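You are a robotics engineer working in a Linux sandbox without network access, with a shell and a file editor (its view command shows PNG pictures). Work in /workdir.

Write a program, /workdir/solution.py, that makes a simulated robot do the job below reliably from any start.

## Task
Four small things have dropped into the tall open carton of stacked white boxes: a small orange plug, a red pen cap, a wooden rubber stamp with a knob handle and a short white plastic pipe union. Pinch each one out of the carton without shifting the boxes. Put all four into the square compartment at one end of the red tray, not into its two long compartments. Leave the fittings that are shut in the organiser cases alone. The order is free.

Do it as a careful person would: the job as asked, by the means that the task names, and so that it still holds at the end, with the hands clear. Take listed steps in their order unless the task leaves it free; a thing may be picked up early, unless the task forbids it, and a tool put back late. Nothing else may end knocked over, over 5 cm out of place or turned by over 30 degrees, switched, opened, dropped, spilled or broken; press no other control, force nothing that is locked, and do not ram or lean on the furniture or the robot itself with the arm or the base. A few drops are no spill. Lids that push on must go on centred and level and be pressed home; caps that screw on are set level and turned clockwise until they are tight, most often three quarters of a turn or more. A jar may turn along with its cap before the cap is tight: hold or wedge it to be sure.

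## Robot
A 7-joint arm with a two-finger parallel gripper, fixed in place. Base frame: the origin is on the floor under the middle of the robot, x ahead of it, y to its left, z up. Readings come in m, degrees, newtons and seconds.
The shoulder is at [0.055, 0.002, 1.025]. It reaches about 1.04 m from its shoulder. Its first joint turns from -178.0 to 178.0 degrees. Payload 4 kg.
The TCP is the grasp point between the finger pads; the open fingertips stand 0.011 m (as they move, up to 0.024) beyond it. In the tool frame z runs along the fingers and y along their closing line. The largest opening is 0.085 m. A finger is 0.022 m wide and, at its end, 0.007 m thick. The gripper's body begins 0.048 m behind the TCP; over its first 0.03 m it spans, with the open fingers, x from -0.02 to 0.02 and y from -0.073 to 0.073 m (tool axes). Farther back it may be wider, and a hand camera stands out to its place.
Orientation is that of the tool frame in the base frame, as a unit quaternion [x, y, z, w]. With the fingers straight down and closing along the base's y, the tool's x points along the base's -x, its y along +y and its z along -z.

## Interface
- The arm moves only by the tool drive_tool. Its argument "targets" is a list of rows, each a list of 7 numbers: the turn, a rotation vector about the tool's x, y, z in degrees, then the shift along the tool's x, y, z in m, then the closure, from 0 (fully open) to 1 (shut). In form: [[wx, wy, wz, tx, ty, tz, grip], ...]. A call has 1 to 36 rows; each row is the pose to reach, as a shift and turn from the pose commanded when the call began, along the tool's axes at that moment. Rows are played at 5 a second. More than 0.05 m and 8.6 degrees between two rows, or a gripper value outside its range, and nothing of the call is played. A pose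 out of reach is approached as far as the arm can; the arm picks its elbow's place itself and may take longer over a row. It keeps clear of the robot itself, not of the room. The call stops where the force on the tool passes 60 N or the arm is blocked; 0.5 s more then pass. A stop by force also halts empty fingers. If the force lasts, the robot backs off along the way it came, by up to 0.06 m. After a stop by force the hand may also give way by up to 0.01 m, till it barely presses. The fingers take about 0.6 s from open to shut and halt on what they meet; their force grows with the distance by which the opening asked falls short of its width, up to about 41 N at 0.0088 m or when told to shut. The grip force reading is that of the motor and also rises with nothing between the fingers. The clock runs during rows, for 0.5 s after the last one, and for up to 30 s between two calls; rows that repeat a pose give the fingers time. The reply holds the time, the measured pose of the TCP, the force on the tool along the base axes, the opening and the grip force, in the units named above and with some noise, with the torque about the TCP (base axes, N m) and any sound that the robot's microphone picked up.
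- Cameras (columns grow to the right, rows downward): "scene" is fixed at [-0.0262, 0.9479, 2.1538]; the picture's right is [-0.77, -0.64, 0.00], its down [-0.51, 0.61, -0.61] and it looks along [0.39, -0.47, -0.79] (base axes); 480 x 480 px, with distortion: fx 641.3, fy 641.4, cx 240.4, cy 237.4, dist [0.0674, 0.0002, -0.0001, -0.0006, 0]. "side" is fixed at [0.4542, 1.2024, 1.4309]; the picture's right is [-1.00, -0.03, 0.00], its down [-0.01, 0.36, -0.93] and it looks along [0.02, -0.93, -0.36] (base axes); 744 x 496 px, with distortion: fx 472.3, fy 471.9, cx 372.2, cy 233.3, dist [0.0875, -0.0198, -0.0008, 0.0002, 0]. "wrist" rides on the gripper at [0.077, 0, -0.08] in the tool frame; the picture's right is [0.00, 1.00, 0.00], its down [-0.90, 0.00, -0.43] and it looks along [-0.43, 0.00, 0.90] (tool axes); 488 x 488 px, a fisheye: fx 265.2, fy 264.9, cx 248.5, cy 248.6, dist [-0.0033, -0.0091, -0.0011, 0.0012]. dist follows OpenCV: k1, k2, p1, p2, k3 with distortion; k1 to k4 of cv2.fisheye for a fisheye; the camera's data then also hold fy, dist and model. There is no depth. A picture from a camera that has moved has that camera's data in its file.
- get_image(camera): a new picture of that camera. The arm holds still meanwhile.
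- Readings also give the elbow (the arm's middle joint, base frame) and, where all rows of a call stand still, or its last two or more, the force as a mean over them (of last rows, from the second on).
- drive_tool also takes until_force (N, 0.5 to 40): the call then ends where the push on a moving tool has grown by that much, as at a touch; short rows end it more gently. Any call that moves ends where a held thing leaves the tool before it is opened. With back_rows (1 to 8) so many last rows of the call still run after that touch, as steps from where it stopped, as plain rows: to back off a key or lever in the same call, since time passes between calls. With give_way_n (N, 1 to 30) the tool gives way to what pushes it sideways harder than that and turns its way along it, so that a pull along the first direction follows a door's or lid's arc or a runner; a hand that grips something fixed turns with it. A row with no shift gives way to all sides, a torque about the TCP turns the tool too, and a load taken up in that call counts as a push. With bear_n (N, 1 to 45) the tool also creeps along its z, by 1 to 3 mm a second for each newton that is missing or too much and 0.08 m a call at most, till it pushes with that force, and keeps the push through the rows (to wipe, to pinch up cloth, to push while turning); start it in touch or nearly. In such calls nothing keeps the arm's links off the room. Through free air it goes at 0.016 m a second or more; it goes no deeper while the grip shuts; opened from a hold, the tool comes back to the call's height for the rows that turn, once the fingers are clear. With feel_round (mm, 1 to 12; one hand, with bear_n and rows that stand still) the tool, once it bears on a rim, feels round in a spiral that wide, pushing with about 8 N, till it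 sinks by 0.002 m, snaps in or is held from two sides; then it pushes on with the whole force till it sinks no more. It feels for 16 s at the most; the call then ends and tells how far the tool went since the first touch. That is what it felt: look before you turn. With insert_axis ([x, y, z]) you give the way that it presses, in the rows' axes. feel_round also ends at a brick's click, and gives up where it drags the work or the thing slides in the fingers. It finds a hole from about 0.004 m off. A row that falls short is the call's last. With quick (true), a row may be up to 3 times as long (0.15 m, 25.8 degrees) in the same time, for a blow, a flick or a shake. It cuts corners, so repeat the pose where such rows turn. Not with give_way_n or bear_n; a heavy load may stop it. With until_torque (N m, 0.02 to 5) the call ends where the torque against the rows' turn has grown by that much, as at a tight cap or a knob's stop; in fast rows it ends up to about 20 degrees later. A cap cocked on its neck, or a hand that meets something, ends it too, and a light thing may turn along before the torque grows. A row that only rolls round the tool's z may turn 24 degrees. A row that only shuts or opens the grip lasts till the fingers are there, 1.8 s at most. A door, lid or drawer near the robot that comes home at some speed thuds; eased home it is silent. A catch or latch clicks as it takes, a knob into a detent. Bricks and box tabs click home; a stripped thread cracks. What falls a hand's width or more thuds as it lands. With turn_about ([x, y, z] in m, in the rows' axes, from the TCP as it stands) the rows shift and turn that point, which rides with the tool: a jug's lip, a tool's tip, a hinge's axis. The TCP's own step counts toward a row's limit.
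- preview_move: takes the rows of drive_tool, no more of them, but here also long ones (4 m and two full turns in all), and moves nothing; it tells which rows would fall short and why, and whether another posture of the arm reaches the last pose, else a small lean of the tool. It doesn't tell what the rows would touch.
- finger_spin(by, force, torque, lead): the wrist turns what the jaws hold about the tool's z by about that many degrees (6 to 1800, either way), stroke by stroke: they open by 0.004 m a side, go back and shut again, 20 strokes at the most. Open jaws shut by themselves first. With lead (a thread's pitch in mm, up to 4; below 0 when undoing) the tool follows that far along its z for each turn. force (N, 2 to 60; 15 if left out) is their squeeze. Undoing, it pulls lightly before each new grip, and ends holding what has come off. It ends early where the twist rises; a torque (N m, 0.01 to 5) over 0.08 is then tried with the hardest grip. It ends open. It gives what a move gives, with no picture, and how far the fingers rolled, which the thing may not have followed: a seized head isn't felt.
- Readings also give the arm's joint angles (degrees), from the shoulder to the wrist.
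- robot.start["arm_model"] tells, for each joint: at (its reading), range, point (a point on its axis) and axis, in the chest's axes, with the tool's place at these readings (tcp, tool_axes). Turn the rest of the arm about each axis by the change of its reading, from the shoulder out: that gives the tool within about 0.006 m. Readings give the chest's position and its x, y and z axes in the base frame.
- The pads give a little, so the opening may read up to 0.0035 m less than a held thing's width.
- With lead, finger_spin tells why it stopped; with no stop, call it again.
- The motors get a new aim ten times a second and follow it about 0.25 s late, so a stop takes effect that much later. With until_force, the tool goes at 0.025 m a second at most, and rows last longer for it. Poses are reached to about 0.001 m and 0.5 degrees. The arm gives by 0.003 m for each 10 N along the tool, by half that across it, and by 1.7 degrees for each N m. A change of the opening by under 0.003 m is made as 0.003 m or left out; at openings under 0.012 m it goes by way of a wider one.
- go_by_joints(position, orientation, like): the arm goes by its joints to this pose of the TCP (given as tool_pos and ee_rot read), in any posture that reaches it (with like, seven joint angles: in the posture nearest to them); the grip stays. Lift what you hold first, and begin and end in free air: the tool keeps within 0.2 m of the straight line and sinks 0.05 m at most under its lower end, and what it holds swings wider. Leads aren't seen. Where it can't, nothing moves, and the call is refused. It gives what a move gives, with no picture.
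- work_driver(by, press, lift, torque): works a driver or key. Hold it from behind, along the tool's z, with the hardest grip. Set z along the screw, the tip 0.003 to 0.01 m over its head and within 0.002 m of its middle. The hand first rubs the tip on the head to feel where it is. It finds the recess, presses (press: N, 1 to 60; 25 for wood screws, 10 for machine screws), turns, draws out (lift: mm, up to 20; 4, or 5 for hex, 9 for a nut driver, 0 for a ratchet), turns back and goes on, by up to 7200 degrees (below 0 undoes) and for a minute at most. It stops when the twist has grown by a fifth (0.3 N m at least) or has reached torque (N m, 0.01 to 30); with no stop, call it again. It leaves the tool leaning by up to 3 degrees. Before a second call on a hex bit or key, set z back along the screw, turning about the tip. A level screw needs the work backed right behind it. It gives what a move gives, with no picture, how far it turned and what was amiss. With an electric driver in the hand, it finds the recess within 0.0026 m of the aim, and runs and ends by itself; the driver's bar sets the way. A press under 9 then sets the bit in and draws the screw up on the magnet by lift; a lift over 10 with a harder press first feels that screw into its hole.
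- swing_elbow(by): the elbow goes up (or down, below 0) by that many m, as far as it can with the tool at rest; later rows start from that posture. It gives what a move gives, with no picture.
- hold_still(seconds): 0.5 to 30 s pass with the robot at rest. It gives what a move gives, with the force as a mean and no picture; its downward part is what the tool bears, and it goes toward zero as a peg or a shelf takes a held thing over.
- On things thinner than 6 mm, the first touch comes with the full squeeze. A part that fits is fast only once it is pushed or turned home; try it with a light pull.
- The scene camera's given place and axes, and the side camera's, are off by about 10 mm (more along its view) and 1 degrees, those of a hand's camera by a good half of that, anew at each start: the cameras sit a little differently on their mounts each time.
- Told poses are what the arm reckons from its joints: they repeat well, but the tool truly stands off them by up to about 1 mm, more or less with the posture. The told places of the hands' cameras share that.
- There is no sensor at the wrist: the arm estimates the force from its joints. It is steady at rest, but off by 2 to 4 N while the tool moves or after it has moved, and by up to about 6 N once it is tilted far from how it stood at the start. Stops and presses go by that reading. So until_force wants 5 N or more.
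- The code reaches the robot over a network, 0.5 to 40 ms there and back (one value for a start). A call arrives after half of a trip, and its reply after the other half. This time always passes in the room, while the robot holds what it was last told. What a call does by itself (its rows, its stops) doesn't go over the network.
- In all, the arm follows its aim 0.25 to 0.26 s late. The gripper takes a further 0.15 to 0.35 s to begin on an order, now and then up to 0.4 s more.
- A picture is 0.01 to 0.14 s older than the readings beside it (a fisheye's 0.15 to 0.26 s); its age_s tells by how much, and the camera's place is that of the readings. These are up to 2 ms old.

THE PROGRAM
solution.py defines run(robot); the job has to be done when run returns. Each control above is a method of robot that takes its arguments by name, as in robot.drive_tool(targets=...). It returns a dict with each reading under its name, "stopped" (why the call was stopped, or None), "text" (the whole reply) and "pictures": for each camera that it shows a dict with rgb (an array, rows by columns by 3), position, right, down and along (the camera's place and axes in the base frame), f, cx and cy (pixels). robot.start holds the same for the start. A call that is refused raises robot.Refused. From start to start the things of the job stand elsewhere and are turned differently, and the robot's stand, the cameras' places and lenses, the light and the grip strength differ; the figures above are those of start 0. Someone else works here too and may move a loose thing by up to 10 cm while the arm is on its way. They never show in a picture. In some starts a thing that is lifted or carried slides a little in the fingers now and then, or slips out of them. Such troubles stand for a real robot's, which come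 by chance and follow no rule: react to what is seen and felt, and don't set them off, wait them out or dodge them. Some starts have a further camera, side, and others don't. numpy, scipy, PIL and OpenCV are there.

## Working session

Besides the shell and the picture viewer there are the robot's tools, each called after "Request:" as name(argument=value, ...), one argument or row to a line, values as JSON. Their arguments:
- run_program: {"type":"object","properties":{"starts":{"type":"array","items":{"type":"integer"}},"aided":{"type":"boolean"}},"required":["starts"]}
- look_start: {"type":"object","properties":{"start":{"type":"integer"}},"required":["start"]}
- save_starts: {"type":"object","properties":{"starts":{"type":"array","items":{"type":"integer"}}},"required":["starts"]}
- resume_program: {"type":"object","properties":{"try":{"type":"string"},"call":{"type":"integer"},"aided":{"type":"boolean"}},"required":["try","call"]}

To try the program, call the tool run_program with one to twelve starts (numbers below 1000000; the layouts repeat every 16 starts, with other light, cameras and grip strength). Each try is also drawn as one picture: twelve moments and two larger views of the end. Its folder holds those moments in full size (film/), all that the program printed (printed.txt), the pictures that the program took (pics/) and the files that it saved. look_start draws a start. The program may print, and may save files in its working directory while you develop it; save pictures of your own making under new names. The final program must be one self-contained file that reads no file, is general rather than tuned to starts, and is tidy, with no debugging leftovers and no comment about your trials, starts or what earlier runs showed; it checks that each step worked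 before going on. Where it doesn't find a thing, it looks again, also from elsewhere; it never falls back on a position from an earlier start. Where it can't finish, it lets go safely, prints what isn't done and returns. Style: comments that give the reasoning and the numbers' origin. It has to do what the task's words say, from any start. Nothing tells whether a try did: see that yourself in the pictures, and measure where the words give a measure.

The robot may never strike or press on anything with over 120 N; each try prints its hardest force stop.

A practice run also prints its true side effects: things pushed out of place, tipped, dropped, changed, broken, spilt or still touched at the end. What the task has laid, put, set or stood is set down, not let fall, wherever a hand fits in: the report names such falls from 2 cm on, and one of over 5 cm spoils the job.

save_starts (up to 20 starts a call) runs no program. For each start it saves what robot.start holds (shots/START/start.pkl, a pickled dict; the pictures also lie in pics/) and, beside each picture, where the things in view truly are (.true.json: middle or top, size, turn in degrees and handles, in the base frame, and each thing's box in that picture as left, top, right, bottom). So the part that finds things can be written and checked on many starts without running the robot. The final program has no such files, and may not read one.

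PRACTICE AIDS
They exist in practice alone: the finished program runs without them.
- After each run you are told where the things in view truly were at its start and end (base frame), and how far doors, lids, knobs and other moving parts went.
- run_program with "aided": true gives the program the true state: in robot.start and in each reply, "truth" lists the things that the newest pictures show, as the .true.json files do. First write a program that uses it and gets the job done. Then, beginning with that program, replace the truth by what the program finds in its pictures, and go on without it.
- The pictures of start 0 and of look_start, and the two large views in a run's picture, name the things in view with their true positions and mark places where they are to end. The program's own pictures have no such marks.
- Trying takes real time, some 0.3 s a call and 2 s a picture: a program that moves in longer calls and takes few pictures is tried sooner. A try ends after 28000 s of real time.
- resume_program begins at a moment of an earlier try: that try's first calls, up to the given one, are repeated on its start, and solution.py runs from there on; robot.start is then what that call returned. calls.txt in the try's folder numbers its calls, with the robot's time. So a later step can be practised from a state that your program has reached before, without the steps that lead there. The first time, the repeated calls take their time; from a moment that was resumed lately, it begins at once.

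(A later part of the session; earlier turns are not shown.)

```bash
cd /workdir && sh dev/build.sh final && cat src/4_plan.py
```

```text
2275 solution.py

# --------------------------------------------------------------------------------------------------- planning

ENOUGH = 0.009          # clearance beyond this gains nothing: pose and model errors add up to some 3 mm
TIGHT = 0.003           # less than this may end in a touch
FLOOR_GAP = 0.0025      # of the fingertips over a floor
GRIP_DEPTH = 0.011      # by which a held spot should lie inside the fingertips: half a pad's width
PLAYS = (0.016, 0.01)   # by which the fingers open wider than a thing: less fits tighter spots, but needs a better aim
RELEASE_PLAY = 0.009    # by which they open to let it go
OVER_FLOOR = (0, 0.024, 0.04)   # the floor; just over the plug and the stamp's base; the most that may be left to fall
FAIR = -4               # the merit of a grasp and a set-down that each leave some 3 mm


@dataclass(frozen=True, eq=False)
class Load:
    """A thing in the fingers."""
    kind: Kind
    held: Frame             # its frame in the tool's
    width: float
    up: np.ndarray          # what was up where it rested, in its own axes

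    @property
    def release(self):
        return min(round(self.width + RELEASE_PLAY, 3), FULL_OPENING)

    @property
    def likeness(self):
        """Loads that agree in this allow the same set-downs."""
        axis = self.held.R[:, 0 if self.kind.base else 2]
        return self.width, *np.round(np.r_[self.held.R @ self.up * (20 if self.up[2] > 0.9 else 6), np.abs(axis) * 3,
                                           np.abs(self.kind.middle(self.held)) * 60])

    @cached_property
    def body(self):
        return self.held.out(self.kind.points)

    @cached_property
    def fingers(self):
        """The part of the hand that can get below the tray's rim."""
        hand = hand_points(self.release)
        return hand[hand[:, 2] > -0.118]

    @cached_property
    def rests(self):
        """The frames in which it may be let go over the origin of a floor, with the fingers above that floor."""
        kind, up, askew = self.kind, self.up, np.tan(15 * DEG)
        ups = [UP, -UP] if kind in (PLUG, UNION) else [UP]
        if up[2] < 0.9:
            # What doesn't stand may land 15 degrees askew and settle, which gives the hand more ways in.
            ups += [up + askew * side * self.held.R[axis] for axis, side in ((0, 0), (0, 1), (0, -1), (1, 1), (1, -1))]
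        elif kind is PLUG:
            # So may the plug, which tips over only at 60 degrees.
            ups.append(UP - askew * np.append(unit(self.held.R[2, :2]), 0))
        axes = [Rotation.align_vectors([UP], [u])[0].as_matrix() for u in ups if (self.held.R @ unit(u))[2] < -0.55]
        frames = [Frame(np.array([*(-R[:2, 2] * kind.height / 2), -(kind.points @ R[2]).min()]), R) for R in axes]
        return [frame for frame in frames if (frame @ self.held.inverse).out(self.fingers)[:, 2].min() > 0.001]


@dataclass(frozen=True, eq=False)
class Move:
    """A tool pose at a thing, with its clearance and its merit."""
    tool: Frame
    room: float
    merit: float


@dataclass(frozen=True, eq=False)
class Grasp(Move):
    load: Load
    aim: np.ndarray
    span: float             # of the thing between the pads, before they turn it into line
    opening: float
    away: np.ndarray = None     # the step from here to where the hand is clear of the thing and what is round it


@dataclass(frozen=True, eq=False)
class Hook(Move):
    """A corner of the shut fingers in the plug's bore, to draw the plug along its floor."""
    away: np.ndarray
    pull: np.ndarray
    plug: Frame             # where the pull should leave it
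    opening = 0.0


def tightness(room):
    """The cost of a clearance: 1 at 4 mm, and e times as much for each 3 mm less."""
    return np.exp((0.004 - room) / 0.003)


def best_first(bounds, exact, most):
    """Yield (index, value) by falling exact(index), which is worked out only where its bound asks for it."""
    known = {}
    for index in np.argsort(-bounds)[:most]:
        while known and max(known.values()) >= bounds[index]:
            top = max(known, key=known.get)
            yield top, known.pop(top)
        value = exact(index)
        if value > -np.inf:
            known[index] = value
    yield from sorted(known.items(), key=lambda item: -item[1])


class Planner:
    def __init__(self, arm, world):
        self.arm, self.world = arm, world
        self.searches = 0       # so that a search that is made again tries other aims
        self.loads = {}         # Kind: its last planned Load, to keep space for it even while it can't be had

    def leg(self, start, goal, step=0.012):
        """Poses along a straight line, leaning outward where the reach asks for it; None if that doesn't do."""
        (lean0, twist0), (lean1, twist1) = self.arm.lean_and_twist(start), self.arm.lean_and_twist(goal)
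        swing = np.linalg.norm(lean1 - lean0) + abs(twist1 - twist0)
        share = np.linspace(0, 1, int(max(np.linalg.norm(goal.p - start.p) / step, swing / (3 * DEG))) + 2)[1:, None]
        poses = self.arm.within_reach(start.p + share * (goal.p - start.p), lean0 + share * (lean1 - lean0),
                                      twist0 + share[:, 0] * (twist1 - twist0))
        if poses is None:
            return None
        axes = np.concatenate([start.R[None], poses.R])
        jumps = Rotation.from_matrix(np.swapaxes(axes[:-1], 1, 2) @ axes[1:]).magnitude()
        return poses if jumps.max() < 7 * DEG else None

    def room_along(self, poses, points, solids, far):
        """Clearance of the hand, what it holds, and the forearm (a 50 mm tube, with 15 mm for the elbow's drift)."""
        _, elbow, wrist = self.arm.posture(poses)
        forearm = wrist[:, None] + np.linspace(0.1, 1, 10)[:, None] * (elbow - wrist)[:, None]
        return min(clearance(solids, poses, points, far).min(), distance_to(solids, forearm, far + 0.065).min() - 0.065)

    def route(self, start, goal, points, solids):
        """Clear legs from start to goal for the hand and its load (points)."""
        with suppress(NoWay):
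            return self.plain_route(start, goal, points, solids)
        out, back = self.escape(start, points, solids), self.escape(goal, points, solids)[::-1]
        return [*map(self.leg, out, out[1:]), *self.plain_route(out[-1], back[0], points, solids),
                *map(self.leg, back, back[1:])]

    def escape(self, end, points, solids):
        """Poses from a hemmed-in one, as under a flap, to one from where the hand can go straight up.

        They are found by a random tree over place, lean and twist, with a turn counted by how far it moves the hand.
        """
        need = np.clip(self.room_along(stacked([end]), points, solids, ENOUGH) - 0.001, 0.001, 0.006)

        def clear(leg):
            return leg is not None and self.room_along(leg, points, solids, ENOUGH) >= need

        def free(pose):
            return clear(self.way_out(pose, max(self.world.carton.p[2] + 0.05 - pose.p[2], 0) * UP))

        if free(end):
            return [end]
        levers = np.array([1, 1, 1, 0.15, 0.15, 0.05])
        states, paths = [np.hstack([end.p, *self.arm.lean_and_twist(end)]) * levers], [[end]]
        for target in states[0] + np.random.default_rng(self.searches).normal([0, 0, 0.05, 0, 0, 0], 0.07, (1500, 6)):
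            nearest = np.linalg.norm(states - target, axis=1).argmin()
            state = states[nearest] + 0.025 * unit(target - states[nearest])
            p, lean, twist = np.split(state / levers, [3, 5])
            leg = self.leg(paths[nearest][-1], Frame(p, hand_axes(lean, twist[0])))
            if clear(leg) and self.leg(leg[-1], paths[nearest][-1]) is not None:
                states.append(state)
                paths.append(paths[nearest] + [leg[-1]])
                if free(leg[-1]):
                    return paths[-1]
        raise NoWay("no clear way for the hand")

    def plain_route(self, start, goal, points, solids):
        """Legs from start to goal: straight if that is clear, else up, across and down, stepping aside if need be."""
        ends = self.room_along(stacked([start, goal]), points, solids, 0.025)
        top = max(start.p[2], goal.p[2])
        asides = [np.zeros(3)] + [np.append(r * bearing(a), rise) for r, rise, a in
                                  grid([0.02, 0.04, 0.08], [0, 0.04, 0.08], np.arange(12) * 30 * DEG)]
        checked = {}

        def clear_leg(a, b, need):
            key = (a.p.tobytes(), a.R.tobytes(), b.p.tobytes(), b.R.tobytes())
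            if key not in checked:
                poses = self.leg(a, b)
                checked[key] = poses, -1 if poses is None else self.room_along(poses, points, solids, 0.025)
            return checked[key][0] if checked[key][1] >= need else None

        def way_up(end, z, need, downward):
            for x, y, knee in end.p + asides:
                corners = self.arm.within_reach(np.array([[x, y, knee], [x, y, z]]), *self.arm.lean_and_twist(end))
                if corners is None or knee > z:
                    continue
                pairs = [(b, a) if downward else (a, b) for a, b in ((end, corners[0]), (corners[0], corners[1]))
                         if np.linalg.norm(a.p - b.p) > 0.002]
                if all(clear_leg(a, b, need) for a, b in pairs):
                    return [clear_leg(a, b, need) for a, b in (pairs[::-1] if downward else pairs)], corners[1]
            return None, None

        for wish in (0.02, 0.012, 0.006):
            need = np.clip(ends - 0.001, 0.001, wish)
            straight = clear_leg(start, goal, need)
            if straight is not None:
                return [straight]
            for z in np.arange(top, max(top, self.world.carton.p[2] + 0.2) + 0.01, 0.025):
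                rise, first = way_up(start, z, need, False)
                fall, last = way_up(goal, z, need, True)
                across = None if rise is None or fall is None else clear_leg(first, last, need)
                if across is not None:
                    return rise + [across] + fall
        raise NoWay("no clear way for the hand")

    def vantages(self, target, count, height, spread, points):
        """Poses at one height that show a target from sides as different as can be, in a short order."""
        arm, world = self.arm, self.world
        x, y, roll = grid(*[np.linspace(-spread, spread, 11)] * 2, np.array([-35, 0, 35]) * DEG).T
        p = np.c_[target[0] + x, target[1] + y, np.full(len(x), height)]
        twist, toward = arm.azimuth(p) + roll, -np.c_[x, y]
        # The camera looks back at the fingers by 25 degrees, and the target belongs a little over the picture's middle.
        lean = 0.7 * unit(toward) * np.arctan2(np.hypot(x, y), height + 0.1 - target[2])[:, None]
        tools, good = arm.leaned(p, lean + 18 * DEG * bearing(twist), twist)
        eyes = tools.out([CAMERA_ON_TOOL])[:, 0]
        sight = np.einsum("nji,nj->ni", tools.R, unit(target - eyes))
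        backward, sideways = np.arctan2(-sight[:, 0], sight[:, 2]), np.arcsin(sight[:, 1])
        good &= (backward > -8 * DEG) & (backward < 36 * DEG) & (np.abs(sideways) < 30 * DEG)
        good &= np.hypot(x, y) <= spread
        # With the hand or the wrist over the shoulder, the first joint would have to whirl round.
        for part, least in ((tools.p, 0.25), (arm.posture(tools)[2], 0.1)):
            good &= np.linalg.norm((part - arm.shoulder)[:, :2], axis=1) > least
        good &= ~hidden([solid.shrunk(0.002) for solid in world.fixtures() if solid.distance(target) > 0], target, eyes)
        # Of the room little is known, so the hand stays over the ground between the robot, the carton and the tray.
        corners = grid([-1, 1], [-1, 1], [0])
        ground = ConvexHull(np.vstack([world.carton.out(corners * [*CARTON_HALF, 0])[:, :2],
                                       world.tray.out(corners * [*np.add(TRAY_HALF, 0.1), 0])[:, :2],
                                       arm.shoulder[:2] + 0.3 * bearing(np.arange(12) * 30 * DEG)])).equations
        good &= (tools.out(points[::20])[..., :2] @ ground[:, :2].T + ground[:, 2]).max((1, 2)) < 0
        good[good] = clearance(world.obstacles(), tools[good], points, 0.03) > 0.025
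        if not good.any():
            return []
        tools, traits = tools[good], np.c_[unit(eyes - target), 0.15 * roll][good]
        chosen = [np.linalg.norm(traits[:, :2], axis=1).argmin()]
        while len(chosen) < min(count, len(tools)):
            chosen.append(cKDTree(traits[chosen]).query(traits)[0].argmax())
        order = [arm.tool]
        while chosen:
            order.append(tools[chosen.pop(np.linalg.norm(tools.p[chosen] - order[-1].p, axis=1).argmin())])
        return order[1:]

    def way_out(self, tool, step):
        """The straight way from a pose at a thing; None if the arm can't follow it."""
        return self.leg(tool, Frame(tool.p + step, tool.R), step=0.008)

    def lift(self, tool, points, away):
        """The way out for the hand and its load, slanted a little if that draws them off what stands beside them."""
        solids, ways = self.world.obstacles(), []
        for slant in [np.zeros(2)] + [r * bearing(a) for r in (0.1, 0.25) for a in np.arange(8) * np.pi / 4]:
            way = self.way_out(tool, away + away[2] * np.append(slant, 0))
            if way is not None:
                ways.append((tightness(clearance(solids, way, points, ENOUGH)).mean() + 0.2 * np.hypot(*slant), way))
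        if not ways:
            raise NoWay("the arm can't lift from here")
        return min(ways, key=lambda item: item[0])[1]

    def pinches(self, kind, hold, aims, slack):
        """The tool poses that take a thing by one hold, its frames in them, their costs, and their aims.

        An aim is a row of: the fingers' lean and its bearing, their twist from shutting square to the faces that they
        meet, and how far the held spot lies off the pads' middle and inside their tips. Aims that can't work drop out.
        """
        thing, (lean, heading, twist, aside, inside) = self.world.things[kind], aims.T
        axis, spot = thing.R[:, 2], thing.out([[hold.x, 0, hold.z]])[0]
        fingers = swung(lean[:, None] * bearing(heading)) @ -UP
        line = np.cross(fingers, UP if abs(axis[2]) > 0.98 else axis) if hold.along is None else thing.R[:, hold.along]
        across = unit(np.cross(line, fingers))
        axes = np.stack([across, np.cross(fingers, across), fingers], -1) @ yawed(twist)
        closing = axes[..., 1]
        if hold.along is None:
            square = unit(closing - np.outer(closing @ axis, axis))
        else:
            square = unit(np.outer(closing @ line, line))
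        skew = np.arccos(np.clip((closing * square).sum(1), -1, 1))
        offset = aside[:, None] * axes[..., 0] - (tip_depth(hold.width) - inside)[:, None] * fingers
        # To spare the floor (or the plug's flange) the hand is raised, as long as 3 mm of the pads still hold.
        floor = thing.out(kind.points)[:, 2].min() + (0.0025 if kind is PLUG and axis[2] > 0.9 else 0)
< truncated lines 277-307 >
... for every, most in sieves:
                gaps = distance_to(solids, tools[picks].out(hand_points(opening)[::every]), ENOUGH)
                # Among poses that collide, those are better that do so at fewer points.
                totals = costs[picks] + tightness(np.maximum(gaps.min(1), 0)) + (gaps < 0.001).sum(1) * every / 5
                best = np.argsort(totals)[:most]
                picks, totals, rooms = picks[best], totals[best], gaps.min(1)[best]
            found += [Grasp(tools[i], room, -total - tightness((opening - span) / 2),
                            Load(kind, held[i], hold.width, thing.R[2]), aims[i], span, opening)
                      for i, room, total in zip(picks, rooms, totals)]
        return sorted(found, key=lambda grasp: -grasp.merit)

    def loose_choices(self, kind, hold):
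        """For a thing that is hemmed in: aims at random, and then ever closer round the best of them."""
        low, high = np.array([[0, -np.pi, -np.pi, -0.008, 0.005], [62 * DEG, np.pi, np.pi, 0.008, 0.014]])
        random, sieves = np.random.default_rng(self.searches), ((41, 300), (5, 40), (1, 40))
        found = self.choices(kind, hold, random.uniform(low, high, (20000, 5)), kind.slack, sieves)
        for spread in (1, 0.7, 0.5, 0.3) if found else ():
            aims = np.repeat([grasp.aim for grasp in found[:20]], 40, 0)
            aims += random.normal(0, spread, aims.shape) * [5 * DEG, 12 * DEG, 10 * DEG, 0.003, 0.002]
            aims[:, [0, 3, 4]] = np.clip(aims, low, high)[:, [0, 3, 4]]
            found = sorted(found + self.choices(kind, hold, aims, kind.slack, sieves), key=lambda grasp: -grasp.merit)
        return found

    def grasps(self, kind, loose=False):
        """The clear grasps of a thing, best first. As a rule they are square and in the middle of the pads."""
        thing, solids, choices = self.world.things[kind], self.world.obstacles(but=kind), []
        own = [solid.within(thing) for solid in kind.solids]
        aims = grid(np.r_[0.5, 7, 13:53:3] * DEG, self.arm.azimuth(thing.p) + np.arange(36) * 10 * DEG, [0, np.pi], [0],
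                    [GRIP_DEPTH])
        for hold in kind.holds:
            found = (self.loose_choices(kind, hold) if loose
                     else self.choices(kind, hold, aims, 12 * DEG, ((41, 1000), (5, 1000))))
            choices += [grasp for grasp in found if grasp.room > 0.001]

        def merit(index):
            grasp = choices[index]
            away, room = self.way_in(grasp.tool, hand_points(grasp.opening), self.clear_height(kind), solids, own)
            choices[index] = replace(grasp, room=room, away=away,
                                     merit=grasp.merit + tightness(grasp.room) - tightness(room))
            return -np.inf if away is None else choices[index].merit

        return (choices[index] for index, _ in best_first(np.array([grasp.merit for grasp in choices]), merit, 600))

    def way_in(self, tool, hand, height, solids, own):
        """The step back from a pose at a thing (own) up to a height, or None; and the room along it.

        The hand comes straight down if it can, or along its fingers, or else as slanted as it must, as under a flap.
        """
        def rooms(poses, points):
            return clearance(solids, poses, points, ENOUGH) * (clearance(own, poses, points, 0.002) > 0.0005)

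        slants = [np.append(r * bearing(a), 1) for r, a in grid([0.3, 0.6, 1, 2], np.arange(12) * 30 * DEG)]
        steps = (height - tool.p[2]) * np.vstack([UP, tool.R[:, 2] / tool.R[2, 2], *slants])
        best, there = (None, 0.001), rooms(stacked([tool]), hand)[0]
        rough = np.full(len(steps), 0.6 * there)
        for tried in (slice(0, 1), slice(1, None)):
            for share in (0.1, 0.25, 0.5, 0.75, 1):
                left = np.arange(len(steps))[tried][rough[tried] > 0.001]
                poses = Frame(tool.p + share * steps[left], np.tile(tool.R, (len(left), 1, 1)))
                rough[left] = np.minimum(rough[left], rooms(poses, hand[::5]))
            for index in np.arange(len(steps))[tried][np.argsort(-rough[tried], kind="stable")[:4]]:
                way = self.way_out(tool, steps[index]) if rough[index] > best[1] else None
                if way is not None and rooms(way, hand).min() > 0:
                    room = min(there, self.room_along(way, hand, solids, ENOUGH))
                    best = max(best, (steps[index], room), key=lambda item: item[1])
            if best[1] > 0.6 * there:
                break
        return best

    def room_to_pinch(self, kind):
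        """The clearance of the best square grasp, or if that is tight of the best loose one."""
        room = next((grasp.room for grasp in self.grasps(kind)), 0)
        return room if room > TIGHT else next((grasp.room for grasp in self.grasps(kind, loose=True)), room)

    def hooks(self):
        """Clear tool poses with the lowest corner of the fingertips 3 mm deep in the plug's bore, roomiest first."""
        plug, hand, depth = self.world.things[PLUG], hand_points(Hook.opening), 0.003
        lean, heading, twist = grid(np.arange(30, 56, 5), np.arange(0, 360, 5), np.arange(0, 360, 10)).T * DEG
        axes = hand_axes(lean[:, None] * bearing(heading), twist)
        # Three edges rise from that corner. Where they pass the rim they have to lie 2 mm inside the bore.
        rising = axes * np.sign(axes[:, 2:])
        corner = np.einsum("nij,nj->ni", axes, [0, 0, tip_depth(0)] - np.sign(axes[:, 2]) * [0.011, 0.0075, 0])
        cuts = rising * depth / np.maximum(rising[:, 2:], 0.01)
        middle = cuts.mean(2)
        fits = np.linalg.norm(cuts - middle[..., None], axis=1).max(1) < PLUG.bore - 0.002
        tools = Frame(plug.p + PLUG.height * UP - corner - middle, axes)[fits]
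        tools = tools[self.arm.reaches(tools, spare=3)]
        tools = tools[tools.out(hand[::5])[..., 2].min(1) > plug.p[2] + 0.008]
        rooms = clearance(self.world.obstacles(but=PLUG), tools, hand[::3], 2 * ENOUGH)
        return tools[np.argsort(-rooms)[:(rooms > TIGHT).sum()]]

    def hook(self):
        """A way to draw the plug into the open, if it stands too hemmed in to be pinched; else None."""
        plug, hand, solids = self.world.things[PLUG], hand_points(Hook.opening), self.world.obstacles(but=PLUG)
        if plug.R[2, 2] < 0.98 or self.room_to_pinch(PLUG) > TIGHT:
            return None
        ways = [(tool, *self.way_in(tool, hand, self.clear_height(PLUG), solids, [])) for tool in self.hooks()[:24]]
        ways = sorted((way for way in ways if way[2] > TIGHT), key=lambda way: -way[2])
        free, found = min(clearance(solids, stacked([plug]), PLUG.points, ENOUGH)[0] - 0.001, TIGHT), []
        for length, angle in grid([0.03, 0.045, 0.06], np.arange(12) * 30 * DEG):
            # The plug falls some 5 mm behind, as the corner has play in the bore.
            pull = length * np.append(bearing(angle), 0)
            path = level_frame(np.linspace(plug.p, plug.p + pull - 0.005 * unit(pull), 12), np.zeros(12))
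            for tool, away, room in ways if clearance(solids, path, PLUG.points, ENOUGH).min() > free else ():
                along = self.way_out(tool, pull)
                out = along and self.way_out(along[-1], away)
                room = min(room, self.room_along(stacked([along, out]), hand, solids, ENOUGH)) if out else 0
                if room > TIGHT:
                    then = Planner(self.arm, self.world.with_thing(PLUG, path[-1])).room_to_pinch(PLUG)
                    hook = Hook(tool, room, -tightness(room) - tightness(then), away, pull, path[-1])
                    if min(room, then) > 2 * TIGHT:
                        return hook
                    found += [hook] * bool(then > TIGHT)
                    break
        return max(found, key=lambda hook: hook.merit, default=None)

    def clear_height(self, kind):
        """Where the TCP has the fingertips clear of a thing and of the rim round it."""
        thing = self.world.things[kind]
        top = thing.out(kind.points)[:, 2].max()
        for rim, half in ((self.world.carton, CARTON_HALF), (self.world.tray, TRAY_HALF)):
            if (np.abs(rim.into(thing.p)[:2]) < np.array(half) + 0.03).all() and thing.p[2] > rim.p[2] - 0.1:
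                top = max(top, rim.p[2])
        return top + 0.045

    def places(self, load, spacing, over=0.0):
        """The tool poses that put a load on (or over) the square compartment's floor, and a rough clearance each."""
        tray, kind = self.world.tray, load.kind
        x, y, yaw = grid(*[np.arange(low + 0.012, high - 0.011, spacing) for low, high in zip(SQUARE_LOW, SQUARE_HIGH)],
                         np.arange(0, 2 * np.pi, spacing * 2000 * DEG)).T
        on_floor, found = tray @ Frame(np.c_[x, y, np.full(len(x), TRAY_FLOOR + over)], yawed(yaw)), [self.arm.tool]
        for rest in load.rests:
            tools = on_floor @ rest @ load.held.inverse
            tools = tools[self.arm.reaches(tools, spare=3)]
            found.append(tools[clearance(self.tray_limits(kind), tools, load.body[::9], 0.002) > 0.001])
        tools = stacked(found)[1:]
        tools = tools[clearance(self.tray_solids(kind), tools, load.fingers[::23], 0.002) > 0.001]
        room = np.minimum(clearance(self.tray_limits(kind), tools, load.body[::3], ENOUGH),
                          clearance(self.tray_solids(kind), tools, load.fingers[::5], ENOUGH))
        return tools[room > 0.001], room[room > 0.001]

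    def tray_solids(self, kind):
        return [solid for solid in self.world.obstacles(but=kind) if solid.distance(self.world.tray.p) < 0.45]

    def tray_limits(self, kind):
        """For a thing, the gap in the cross divider counts as a wall, so that none juts into a long compartment."""
        return self.tray_solids(kind) + [
            block([0, -TRAY_HALF[1], TRAY_FLOOR], [SQUARE_LOW[0], TRAY_HALF[1], DIVIDER_TOP]).within(self.world.tray)]

    def reserve(self, loads):
        """Share out the compartment among loads that come in this order; returns the space that the later ones need.

        Each load in turn moves to its best place while the others stand, from a few different beginnings.
        """
        options = [self.places(load, 0.0075) for load in loads if len(loads) > 1]
        if not options or not all(len(tools) for tools, room in options):
            return np.zeros((0, 3))
        shapes = [np.vstack([load.body[::2], load.fingers[::3]]) for load in loads]

        @lru_cache(maxsize=None)
        def crowding(mover, other, pick):
            tools, fixed = options[mover][0], options[other][0][pick]
            first = loads[min(mover, other)]
            later = (fixed @ first.held).inverse @ tools if mover > other else (tools @ first.held).inverse @ fixed
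            return tightness(clearance(first.kind.solids, later, shapes[max(mover, other)], 2 * ENOUGH))

        def cost(mover, picks, others):
            return tightness(options[mover][1]) + sum(crowding(mover, other, picks[other]) for other in others)

        random, everyone, results = np.random.default_rng(0), range(len(loads)), []
        for _ in range(3 * len(loads)):
            picks = [random.integers(len(tools)) for tools, room in options]
            for mover in np.tile(random.permutation(len(loads)), 3):
                picks[mover] = cost(mover, picks, [i for i in everyone if i != mover]).argmin()
            results.append((sum(cost(i, picks, range(i))[picks[i]] for i in everyone), picks))
        picks = min(results)[1]
        return np.vstack([options[i][0][picks[i]].out(shapes[i]) for i in everyone[1:]])

    def set_down(self, load, reserved):
        """The best pose in which to let go of a load: on the floor if it can be, or else on top of what lies there."""
        for over in OVER_FLOOR:
            move = self.best_place(load, reserved, over)
            if move:
                return replace(move, merit=move.merit - 200 * over)
        raise Trouble(f"no room for the {load.kind.name}")

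    def best_place(self, load, reserved, over):
        """The best of the places at one level, keeping clear of the reserved points as well; or None."""
        tools, rough = self.places(load, 0.005, over)
        solids, limits, hand = self.tray_solids(load.kind), self.tray_limits(load.kind), hand_points(load.release)
        # A lying thing may roll, so standing straight is preferred; so is a last joint near its middle.
        things = tools @ load.held
        extra = 0.03 * np.abs(self.arm.posture(tools)[0][:, 6]) + 0.3 * (np.abs(things.R[:, 2, 2]) < 0.99)
        if len(reserved):
            extra += np.minimum(tightness(clearance(load.kind.solids, things.inverse, reserved, 2 * ENOUGH)), 4)
        rooms = {}

        def merit(index):
            rooms[index] = min(clearance(solids, tools[index:index + 1], hand, ENOUGH)[0],
                               clearance(limits, tools[index:index + 1], load.body, ENOUGH)[0])
            return -tightness(rooms[index]) - extra[index] if rooms[index] > 0 else -np.inf

        laden = np.vstack([hand, load.body])
        for index, value in itertools.islice(best_first(-tightness(rough) - extra, merit, 1000), 40):
            way = self.way_out(tools[index], (TRAY_HEIGHT + 0.02) * UP)
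            if way is not None and self.room_along(way, laden, solids, ENOUGH) > rooms[index] - 0.0015:
                return Move(tools[index], rooms[index], value)
        return None

    def pick(self, kind, later):
        """The best grasp that also lets the hand into the compartment, and the space to keep for the later kinds."""
        self.loads.update((other, grasp.load) for other in later if other in self.world.things
                          for grasp in itertools.islice(self.grasps(other), 1))
        coming = [self.loads[other] for other in later if other in self.loads]
        best, total, reserved = None, -np.inf, None
        self.searches += 1
        for loose in (False, True):
            tried = set()
            for grasp in self.grasps(kind, loose):
                if len(tried) >= (10 if total > FAIR else 20) or total > grasp.merit - 0.6:
                    break
                if grasp.load.likeness in tried:
                    continue
                tried.add(grasp.load.likeness)
                reserved = self.reserve([grasp.load] + coming) if reserved is None else reserved
                try:
                    merit = grasp.merit + self.set_down(grasp.load, reserved).merit
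                except Trouble:
                    continue
                if merit > total:
                    best, total = grasp, merit
            if total > FAIR:
                break
        if best is None:
            raise Trouble(f"no clear grasp for the {kind.name}" if reserved is None else f"no room for the {kind.name}")
        self.loads[kind] = best.load
        return best, reserved
```

```bash
cd /workdir && cat src/6_find.py
```

```text
# -------------------------------------------------------------------------------------------- finding the models

def largest_red_patch(rgb):
    """Its middle pixel and its area."""
    hsv = to_hsv(rgb)
    _, _, stats, middles = cv2.connectedComponentsWithStats((coloured(hsv, RED) & (hsv[..., 2] > 25)).astype(np.uint8))
    areas = np.append(0, stats[1:, cv2.CC_STAT_AREA])
    return middles[areas.argmax()], areas.max()


class LevelEdges:
    """Votes of several views for level edges in the room. Only at an edge's true height do they fall together.

    A vote is a complex number with twice the edge's bearing as its angle, so that chance crossings cancel.
    """

    def __init__(self, views, blur, colour=None):
        self.views, self.fields, self.sightings = views, [], []
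        for view in views:
            places, normals, strengths = view.edges
            keep = view.free
            if colour:
                keep = keep * cv2.dilate(coloured(view.hsv, colour).astype(np.uint8), np.ones((5, 5)))
            kept = keep[view.cells(places)] > 0
            places, normals, strengths, rays = places[kept], normals[kept], strengths[kept], view.rays(places[kept])
            plane = np.cross(rays, view.rays(places + normals[:, ::-1] * [1, -1]))
            bearings = np.arctan2(plane[:, 0], -plane[:, 1])
            # The field has twice the picture's size, is scaled so that a clean edge peaks at 1, and is kept in bytes.
            field = np.zeros((*np.multiply(keep.shape, 2), 2), np.float32)
            np.add.at(field, tuple((2 * places + 1).astype(int).T[::-1]), strengths[:, None] * bearing(2 * bearings))
            field = cv2.GaussianBlur(field, (0, 0), 2 * blur) * np.float32(10 * blur)
            field /= np.maximum(np.linalg.norm(field, axis=2, keepdims=True), 1)
            free = cv2.resize(127 * view.free, None, fx=2, fy=2)
            self.fields.append(np.dstack([(128.5 + 127 * field).astype(np.uint8), free]))
            self.sightings.append((rays, bearings))

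    def points(self, frame, half, heights, step):
        """Give each edge pixel over a rectangle the one height at which the views agree best on a piece through it.

        Returns rows of x, y, z and bearing in the level frame, the mean vote, and the view's number.
        """
        rows = []
        for number, (view, (rays, bearings)) in enumerate(zip(self.views, self.sightings)):
            rays = rays @ frame.R
            slopes = rays[:, :2] / np.minimum(rays[:, 2:], -0.05)
            eye, numbers = frame.into(view.frame.p), np.full(len(rays), number)
            rows.append(np.c_[eye[:2] - eye[2] * slopes, slopes, bearings - heading_of(frame), numbers])
        rows = np.vstack(rows).astype(np.float32)
        rows = rows[np.any([(np.abs(rows[:, :2] + z * rows[:, 2:4]) < half).all(1) for z in heights[::8]], 0)]
        along, turned = bearing(rows[:, 4]), np.exp(-2j * rows[:, 4])
        shape, best, best_z = tuple(int(2 * h / step) for h in half[::-1]), np.zeros(len(rows)), np.zeros(len(rows))
        for z in heights:
            votes = np.pad(self.at(frame @ level_frame([-half[0], -half[1], z]), shape, step), 1)
            cells = (rows[:, :2] + np.float32(z) * rows[:, 2:4] + np.float32(half)) / np.float32(step) + 1.5
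            piece = cells + np.float32([-6, -3, 0, 3, 6])[:, None, None] * along
            piece = np.clip(piece, 0, shape[::-1]).astype(np.int32)
            vote = (votes[piece[..., 1], piece[..., 0]].mean(0) * turned).real
            best_z[vote > best], best = z, np.maximum(best, vote)
        return np.c_[rows[:, :2] + best_z[:, None] * rows[:, 2:4], best_z, rows[:, 4], best, rows[:, 5]]

    def at(self, origin, shape, step):
        """The mean vote on a grid (rows along y, columns along x) that begins at a level frame's origin."""
        # Every fourth point is projected; in between, the projection is as good as straight.
        rows, columns = (np.arange(0, n + 3, 4) * step for n in shape)
        coarse = origin.out(grid(rows, columns, [0])[:, [1, 0, 2]]).reshape(len(rows), len(columns), 3)
        total, nothing = np.zeros((*shape, 3), np.int16), (128, 128, 0)
        for view, field in zip(self.views, self.fields):
            pixels = cv2.warpAffine(2 * view.project(coarse) + 0.5, np.eye(2, 3) * 4, shape[::-1])
            total += cv2.remap(field, pixels, None, cv2.INTER_LINEAR, borderValue=nothing)
        total = (total - len(self.views) * np.float32(nothing)) / np.float32(127)
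        # One view more than there are keeps a place that few views show from looking sure.
        votes = (total[..., 0] + 1j * total[..., 1]) / (np.maximum(total[..., 2], min(3, len(self.views))) + 1)
        return votes * np.complex64(complex(*origin.R[0, :2]) ** 2)


def find_rectangles(edges, half, middles, reach):
    """Level rectangles of a known size within reach of any of the middles, best first; steps of 4 mm and 2 degrees."""
    step, rim = 0.004, rim_outline(half, 0.002)
    size = fft.next_fast_len(int(2 * (reach + np.hypot(*half)) / step))
    corners = [level_frame(middle - np.array([size, size, 0]) * step / 2) for middle in middles]
    votes = fft.fft2([edges.at(corner, (size, size), step) for corner in corners])
    best, best_yaw = np.zeros((2, *votes.shape), np.float32)
    for yaw in np.arange(0, np.pi, 2 * DEG):
        (x, y, _), tangents = np.round(rim.points @ yawed(yaw).T / step).astype(int).T, rim.tangents @ yawed(yaw).T
        stencil = np.zeros((size, size), np.complex64)
        np.add.at(stencil, (y, x), (tangents[:, 0] + 1j * tangents[:, 1]) ** 2 / len(x))
        scores = fft.ifft2(fft.fft2(stencil).conj() * votes).real
        best_yaw[scores > best], best = yaw, np.maximum(best, scores)
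    best *= np.hypot(*np.indices((size, size)) - size / 2) * step < reach
    peaks = np.argwhere((best == ndimage.maximum_filter(best, (1, 7, 7))) & (best > 0.7 * best.max()))
    return [corners[n] @ level_frame([column * step, row * step, 0], best_yaw[n, row, column])
            for n, row, column in sorted(peaks, key=lambda peak: -best[tuple(peak)])]


def level_edge(start, end, step):
    """An edge that shows from anywhere above it."""
    return straight_edge(start, end, [UP, -UP], step)


def rim_outline(half, step):
    corners = np.array([[1, 1, 0], [-1, 1, 0], [-1, -1, 0], [1, -1, 0]]) * [*half, 0]
    return joined([level_edge(a, b, step) for a, b in zip(corners, np.roll(corners, 1, 0))])


# Each divider's top shows as two edges, 6 mm apart.
DIVIDER_OUTLINE = joined(
    [level_edge([DIVIDER_X + s, -TRAY_HALF[1], DIVIDER_TOP], [DIVIDER_X + s, DIVIDER_END, DIVIDER_TOP], 0.004)
     for s in (-0.0035, 0.0027)]
    + [level_edge([-TRAY_HALF[0], y, DIVIDER_TOP], [DIVIDER_X, y, DIVIDER_TOP], 0.008) for y in (-0.0045, 0.002)])
TRAY_RIM, CARTON_RIM = (0.183, 0.073), (0.1355, 0.215)
# The share of an outline that has to lie on edges. Other straight edges can stand in for one side of a rectangle at
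# most. Less is asked of the carton, whose rim is a soft fold with cardboard on both sides of it.
TRAY_SURE, CARTON_SURE = 0.3, 0.15
TRAY_OUTLINE, CARTON_OUTLINE = rim_outline(TRAY_RIM, 0.004) + DIVIDER_OUTLINE, rim_outline(CARTON_RIM, 0.004)


def best_fit(outline, frames, views, solids, freedom):
    """Refine each of the frames; returns the one that then agrees best, and how well."""
    frames = [refine(outline, frame, views, solids, freedom) for frame in frames]
    return max(((frame, agreement(outline, frame, views, solids)[0]) for frame in frames),
               key=lambda item: item[1], default=(None, 0))


def find_tray(views, heights):
    """The rim is sought along the line of sight to the largest red patch; the dividers tell its ends apart."""
    view, (pixel, _) = max(((view, largest_red_patch(view.rgb)) for view in views), key=lambda item: item[1][1])
    ray = np.minimum(view.rays(pixel), [1, 1, -0.3])
    middles = view.frame.p + np.outer((heights - view.frame.p[2]) / ray[2], ray)
    rims = find_rectangles(LevelEdges(views, 1.6, RED), TRAY_RIM, middles, 0.15)[:3]
    tray, fit = best_fit(TRAY_OUTLINE, [rim @ level_frame([0, 0, 0], yaw) for rim in rims for yaw in (0, np.pi)],
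                         views, [], UPRIGHT if len(heights) > 1 else ON_FLOOR)
    if fit < TRAY_SURE:
        raise Trouble("the tray isn't in view")
    return tray


def find_carton(views, tray, shoulder):
    """The tray's bench gives the height of its rim. Other cartons may stand about, but not in the arm's reach."""
    middle = np.append(shoulder[:2], tray.p[2] + CARTON_HEIGHT - TRAY_HEIGHT)
    rims = find_rectangles(LevelEdges(views, 1.8, CARDBOARD), CARTON_RIM, [middle], 0.9)[:6]
    carton, fit = best_fit(CARTON_OUTLINE, rims, views, [], ON_FLOOR)
    if fit < CARTON_SURE:
        raise Trouble("the carton isn't in view")
    return carton


def linked(features):
    """Lists of the rows that hang together by steps shorter than 1."""
    pairs = cKDTree(features).query_pairs(1, output_type="ndarray")
    links = coo_matrix((np.ones(len(pairs)), pairs.T), shape=(len(features),) * 2)
    count, labels = connected_components(links, directed=False)
    return np.split(np.argsort(labels), np.cumsum(np.bincount(labels, minlength=count))[:-1])


def sure_points(rows, step):
    """The edge points with a fair vote and with like ones close round them."""
    rows = rows[rows[:, 4] > 0.3]
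    features = np.c_[rows[:, :3] / (2 * step), bearing(2 * rows[:, 3]) / 0.4]
    return rows[cKDTree(features).query_ball_point(features, 1, return_length=True) >= 7]


def block_under(rows, floor, inset=0.0):
    """The block that reaches from a floor up to some edge points, squared to their bearings."""
    frame = level_frame([0, 0, 0], np.angle(np.exp(4j * rows[:, 3]).sum()) / 4)
    low, high = np.percentile(frame.into(rows[:, :3]), [1, 99], axis=0)
    return block([*low[:2], floor], [*high[:2], np.median(rows[:, 2])]).within(frame).shrunk(inset)


def blocks_under(rows, everything, eyes, floor, step):
    """Blocks under the straight runs of edge points; runs that meet squarely at one height are one box's top."""
    runs = []
    for group in linked(np.c_[rows[:, :2] / (4 * step), rows[:, 2] / (2 * step), bearing(2 * rows[:, 3]) / 0.4]):
        run = rows[group]
        if len(run) < 20 or (np.bincount(run[:, 5].astype(int)) >= 4).sum() < 3:
            continue
        spread, axes = np.linalg.eigh(np.cov(run[:, :2].T))
        run[:, 3] = np.arctan2(axes[1, 1], axes[0, 1])
        if np.ptp(run[:, :2] @ axes[:, 1]) < 14 * step or spread[0] > (1.5 * step) ** 2:
            continue
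        # Now and then unrelated edges fall together in mid-air; other edges are then seen right through the block.
        curtain, through = block_under(run, floor, 3 * step), 0
        for number, eye in enumerate(eyes):
            points = everything[everything[:, 5] == number, :3]
            through += curtain.hides(eye, points - 8 * step * unit(points - eye)).sum()
        if through < 0.5 * len(run):
            runs.append(run)
    rows = np.vstack([run[::3] for run in runs] + [np.zeros((0, 6))])
    tops = linked(np.c_[rows[:, :2] / (15 * step), rows[:, 2] / (3 * step), bearing(4 * rows[:, 3]) / 0.25])
    return [block_under(rows[group], floor) for group in tops if len(group)]


def carton_edges(views, carton):
    """Level edges from 9 cm under the rim to 10 cm over it, in the carton's frame."""
    return sure_points(LevelEdges(views, 0.7).points(carton, np.add(CARTON_HALF, 0.004), np.arange(-0.09, 0.1, 0.0015),
                                                     0.001), 0.001)


def find_fill(rows):
    """The packed boxes' seams, and the line where they meet the walls, make the lowest level that is rich in edges."""
    levels = np.arange(-0.09, 0, 0.0005)
    counts = (np.abs(rows[:, 2] - levels[:, None]) < 0.002).sum(1)
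    if counts.max() < 100:
        raise Trouble("the boxes in the carton aren't to be seen")
    first = levels[np.argmax(counts > 0.5 * counts.max())]
    return rows[np.abs(rows[:, 2] - first - 0.001) < 0.004, 2].mean()


def find_boxes(rows, views, world):
    carton, things = world.carton, world.thing_solids()
    floor = world.fill - carton.p[2]
    tops = ((rows[:, 2] > floor + 0.012) & (distance_to(things, carton.out(rows[:, :3]), 0.01) > 0.005)
            & ((np.abs(rows[:, :2]) < np.subtract(CARTON_HALF, 0.012)).all(1)))
    blocks = blocks_under(rows[tops], rows, [carton.into(view.frame.p) for view in views], floor, 0.001)
    return [solid.within(carton) for solid in blocks]


def find_flaps(views, carton):
    """Each flap is taken to stand out as far as the pictures allow: till its end would cover what isn't cardboard."""
    body = block([*np.negative(CARTON_HALF), -CARTON_HEIGHT], [*CARTON_HALF, 0]).shrunk(0.003).within(carton)
    angles, found = np.arange(0, 91, 2) * DEG, []
    for hinge, half in map(flap_hinge, range(4)):
        flaps = carton @ hinge @ Frame(np.zeros(3), turn(np.outer(angles, [0, -1, 0])))
        end = grid([0], np.linspace(-0.8, 0.8, 9) * half, [-0.9 * FLAP_LENGTH, -0.95 * FLAP_LENGTH])
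        ends = flaps.out(end).reshape(-1, 3)
        seen = np.array([view.sees(ends, [body]) for view in views])
        other = seen & ~np.array([view.shows(ends, CARDBOARD) for view in views])
        share = other.sum(0).reshape(len(angles), -1).sum(1) / (seen.sum(0).reshape(len(angles), -1).sum(1) + 10)
        found.append(angles[np.argmax(np.append(np.minimum(share[1:], share[:-1]) > 0.06, True))])
    return found


def propose(kind, rest, spots, views, solids):
    """Score a resting pose on each of the spots of a floor, in all its turns; returns the best few."""
    outline, middles = thing_outline(kind), spots + rest.out([[0, 0, kind.height / 2]])
    seen = np.array([view.sees(middles, solids) for view in views])
    alike = seen & [view.shows(middles, COLOURS[kind]) for view in views]
    likely = np.flatnonzero(alike.any(0) & (alike.sum(0) >= 0.6 * seen.sum(0)))
    standing = abs(rest.R[2, 2]) > 0.98
    span = (180 if kind.base else 1) if standing else (180 if kind is UNION else 360)
    turns = Frame(np.zeros(3), yawed(np.arange(0, span, 12) * DEG)) @ rest
    scores = np.zeros((len(spots), len(turns.R)))
    # Within a tile of 4 cm the same pieces of the outline show. The five views that show most of it are enough.
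    tiles = np.unique(spots[likely] // 0.04, axis=0, return_inverse=True)[1]
    for tile in np.unique(tiles):
        members = likely[tiles == tile]
        centre, chosen = spots[members].mean(0), np.argsort(-seen[:, members].sum(1), kind="stable")[:5]
        for number in chosen[seen[np.ix_(chosen, members)].any(1)]:
            view = views[number]
            scale = max(1.2, 0.002 * view.focal[0] / np.linalg.norm(view.frame.p - centre))
            for index in range(len(turns.R)):
                points, tangents = outline.seen_from(view.frame.p - centre, turns[index])
                points, tangents = points[::len(points) // 40 + 1], tangents[::len(points) // 40 + 1]
                _, fit, chance = view.match(view.project(spots[members, None] + points),
                                            view.across(centre + points, tangents), scale)
                scores[members, index] += (fit - chance).mean(1) * seen[number, members]
        scores[members] /= seen[np.ix_(chosen, members)].sum(0)[:, None] + 1
    # Of a lying thing, the ends are easily mixed up, so one spot may come again with another turn.
    found, axes = [], turns.R[..., 2]
    while len(found) < (4 if standing else 10) and scores.max(initial=0) > 0.03:
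        spot, index = np.unravel_index(scores.argmax(), scores.shape)
        found.append(level_frame(spots[spot]) @ turns[index])
        scores[np.ix_(np.linalg.norm(spots - spots[spot], axis=1) < 0.012, axes @ axes[index] > np.cos(50 * DEG))] = 0
    return found


# The share of a thing's outline that has to lie on edges, beyond chance. It can't be set much higher, as creases and
# edges between like colours (the white union before white boxes) make up half of an outline and hardly show.
SURE = 0.3


def judge(kind, frame, views, solids):
    """How well a thing's edges and colour fit at a place. Its core has to show, and mustn't lie inside anything."""
    core = frame.out((kind.points[::5] - [0, 0, kind.height / 2]) * 0.6 + [0, 0, kind.height / 2])
    if distance_to(solids, core, 0.001).min() < -0.002:
        return 0.0
    seen = np.array([view.sees(core, solids) for view in views])
    alike = seen & [view.shows(core, COLOURS[kind]) for view in views]
    return (agreement(thing_outline(kind), frame, views, solids)[0] * min(1, seen.mean(1).max() / 0.3)
            * min(1, (alike.sum() + 1) / (0.6 * seen.sum() + 1)))


def well_in_view(kind, frame, views, solids):
    """Whether half of a thing's outline would show in one of the views."""
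    outline = thing_outline(kind)
    return any(len(showing(outline, frame, view, solids)[0]) > 0.5 * len(outline.seen_from(view.frame.p, frame)[0])
               for view in views)


def settle(kind, frame, views, solids):
    """Refine a thing's place. Only a tour of the carton tells its height better than its floor does, as a rule."""
    outline, freedom = thing_outline(kind), ON_FLOOR if len(views) < 6 else UPRIGHT

    def better(old, start, freedom, scales, by):
        new = refine(outline, start, views, solids, freedom, scales)
        return max(old, (new, judge(kind, new, views, solids)), key=lambda item: item[1] + by * (item is old))

    best = better((frame, -1), frame, freedom, (5, 3, 2, 1.4, 1), 0)
    if 0.18 < best[1] < 0.45:
        # A thin wall has two edges, and the fit may have taken the one for the other.
        for aside in 0.0025 * bearing(np.arange(4) * np.pi / 2):
            best = better(best, Frame(best[0].p + [*aside, 0], best[0].R), freedom, (1.4, 1), 0.01)
    # What fits poorly may rest on something else, or lean on it.
    for freedom, by in ((UPRIGHT, 0.04), (FREE, 0.06)):
        if 0.12 < best[1] < 0.4 and len(views) >= 3:
            best = better(best, best[0], freedom, (5, 4, 3, 2, 1.4, 1), by)
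    return best


def find_thing(kind, spots, views, solids):
    """A thing's best place on one of the spots, and its fit. It is sought lying only if it doesn't clearly stand."""
    best = None, 0
    for rest in kind.rests:
        for frame in propose(kind, rest, spots, views, solids):
            if best[1] < 0.45:
                best = max(best, settle(kind, frame, views, solids), key=lambda item: item[1])
        if best[1] > 0.42:
            break
    return best


def find_clutter(points, world, shoulder):
    """A block under each measured point round the tray and the carton that is higher than the bench.

    Smooth and clear surfaces give no points, so each one stands for a hand's length of ground beside and behind it.
    A point with no two others near it is more likely a false match.
    """
    gap, beyond = distance_to(world.floors() + world.fixtures(), points, 0.04), world.beyond(points)[0]
    off_robot = np.linalg.norm(points[:, :2] - shoulder[:2], axis=1) > 0.2
    points = points[(gap > 0.03) & (beyond > 0.02) & (beyond < 0.18) & off_robot]
    points = points[np.argsort(-points[:, 2])]
    points = points[np.unique(points[:, :2] // 0.03, axis=0, return_index=True)[1]]
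    points = points[(np.linalg.norm(points[:, None, :2] - points[:, :2], axis=2) < 0.16).sum(1) > 2]
    return [block([-min(0.02, far - 0.015), -0.16, world.bench], [0.25, 0.16, z]).within(level_frame([x, y, 0], out))
            for (x, y, z), far, out in zip(points, *world.beyond(points))]
```

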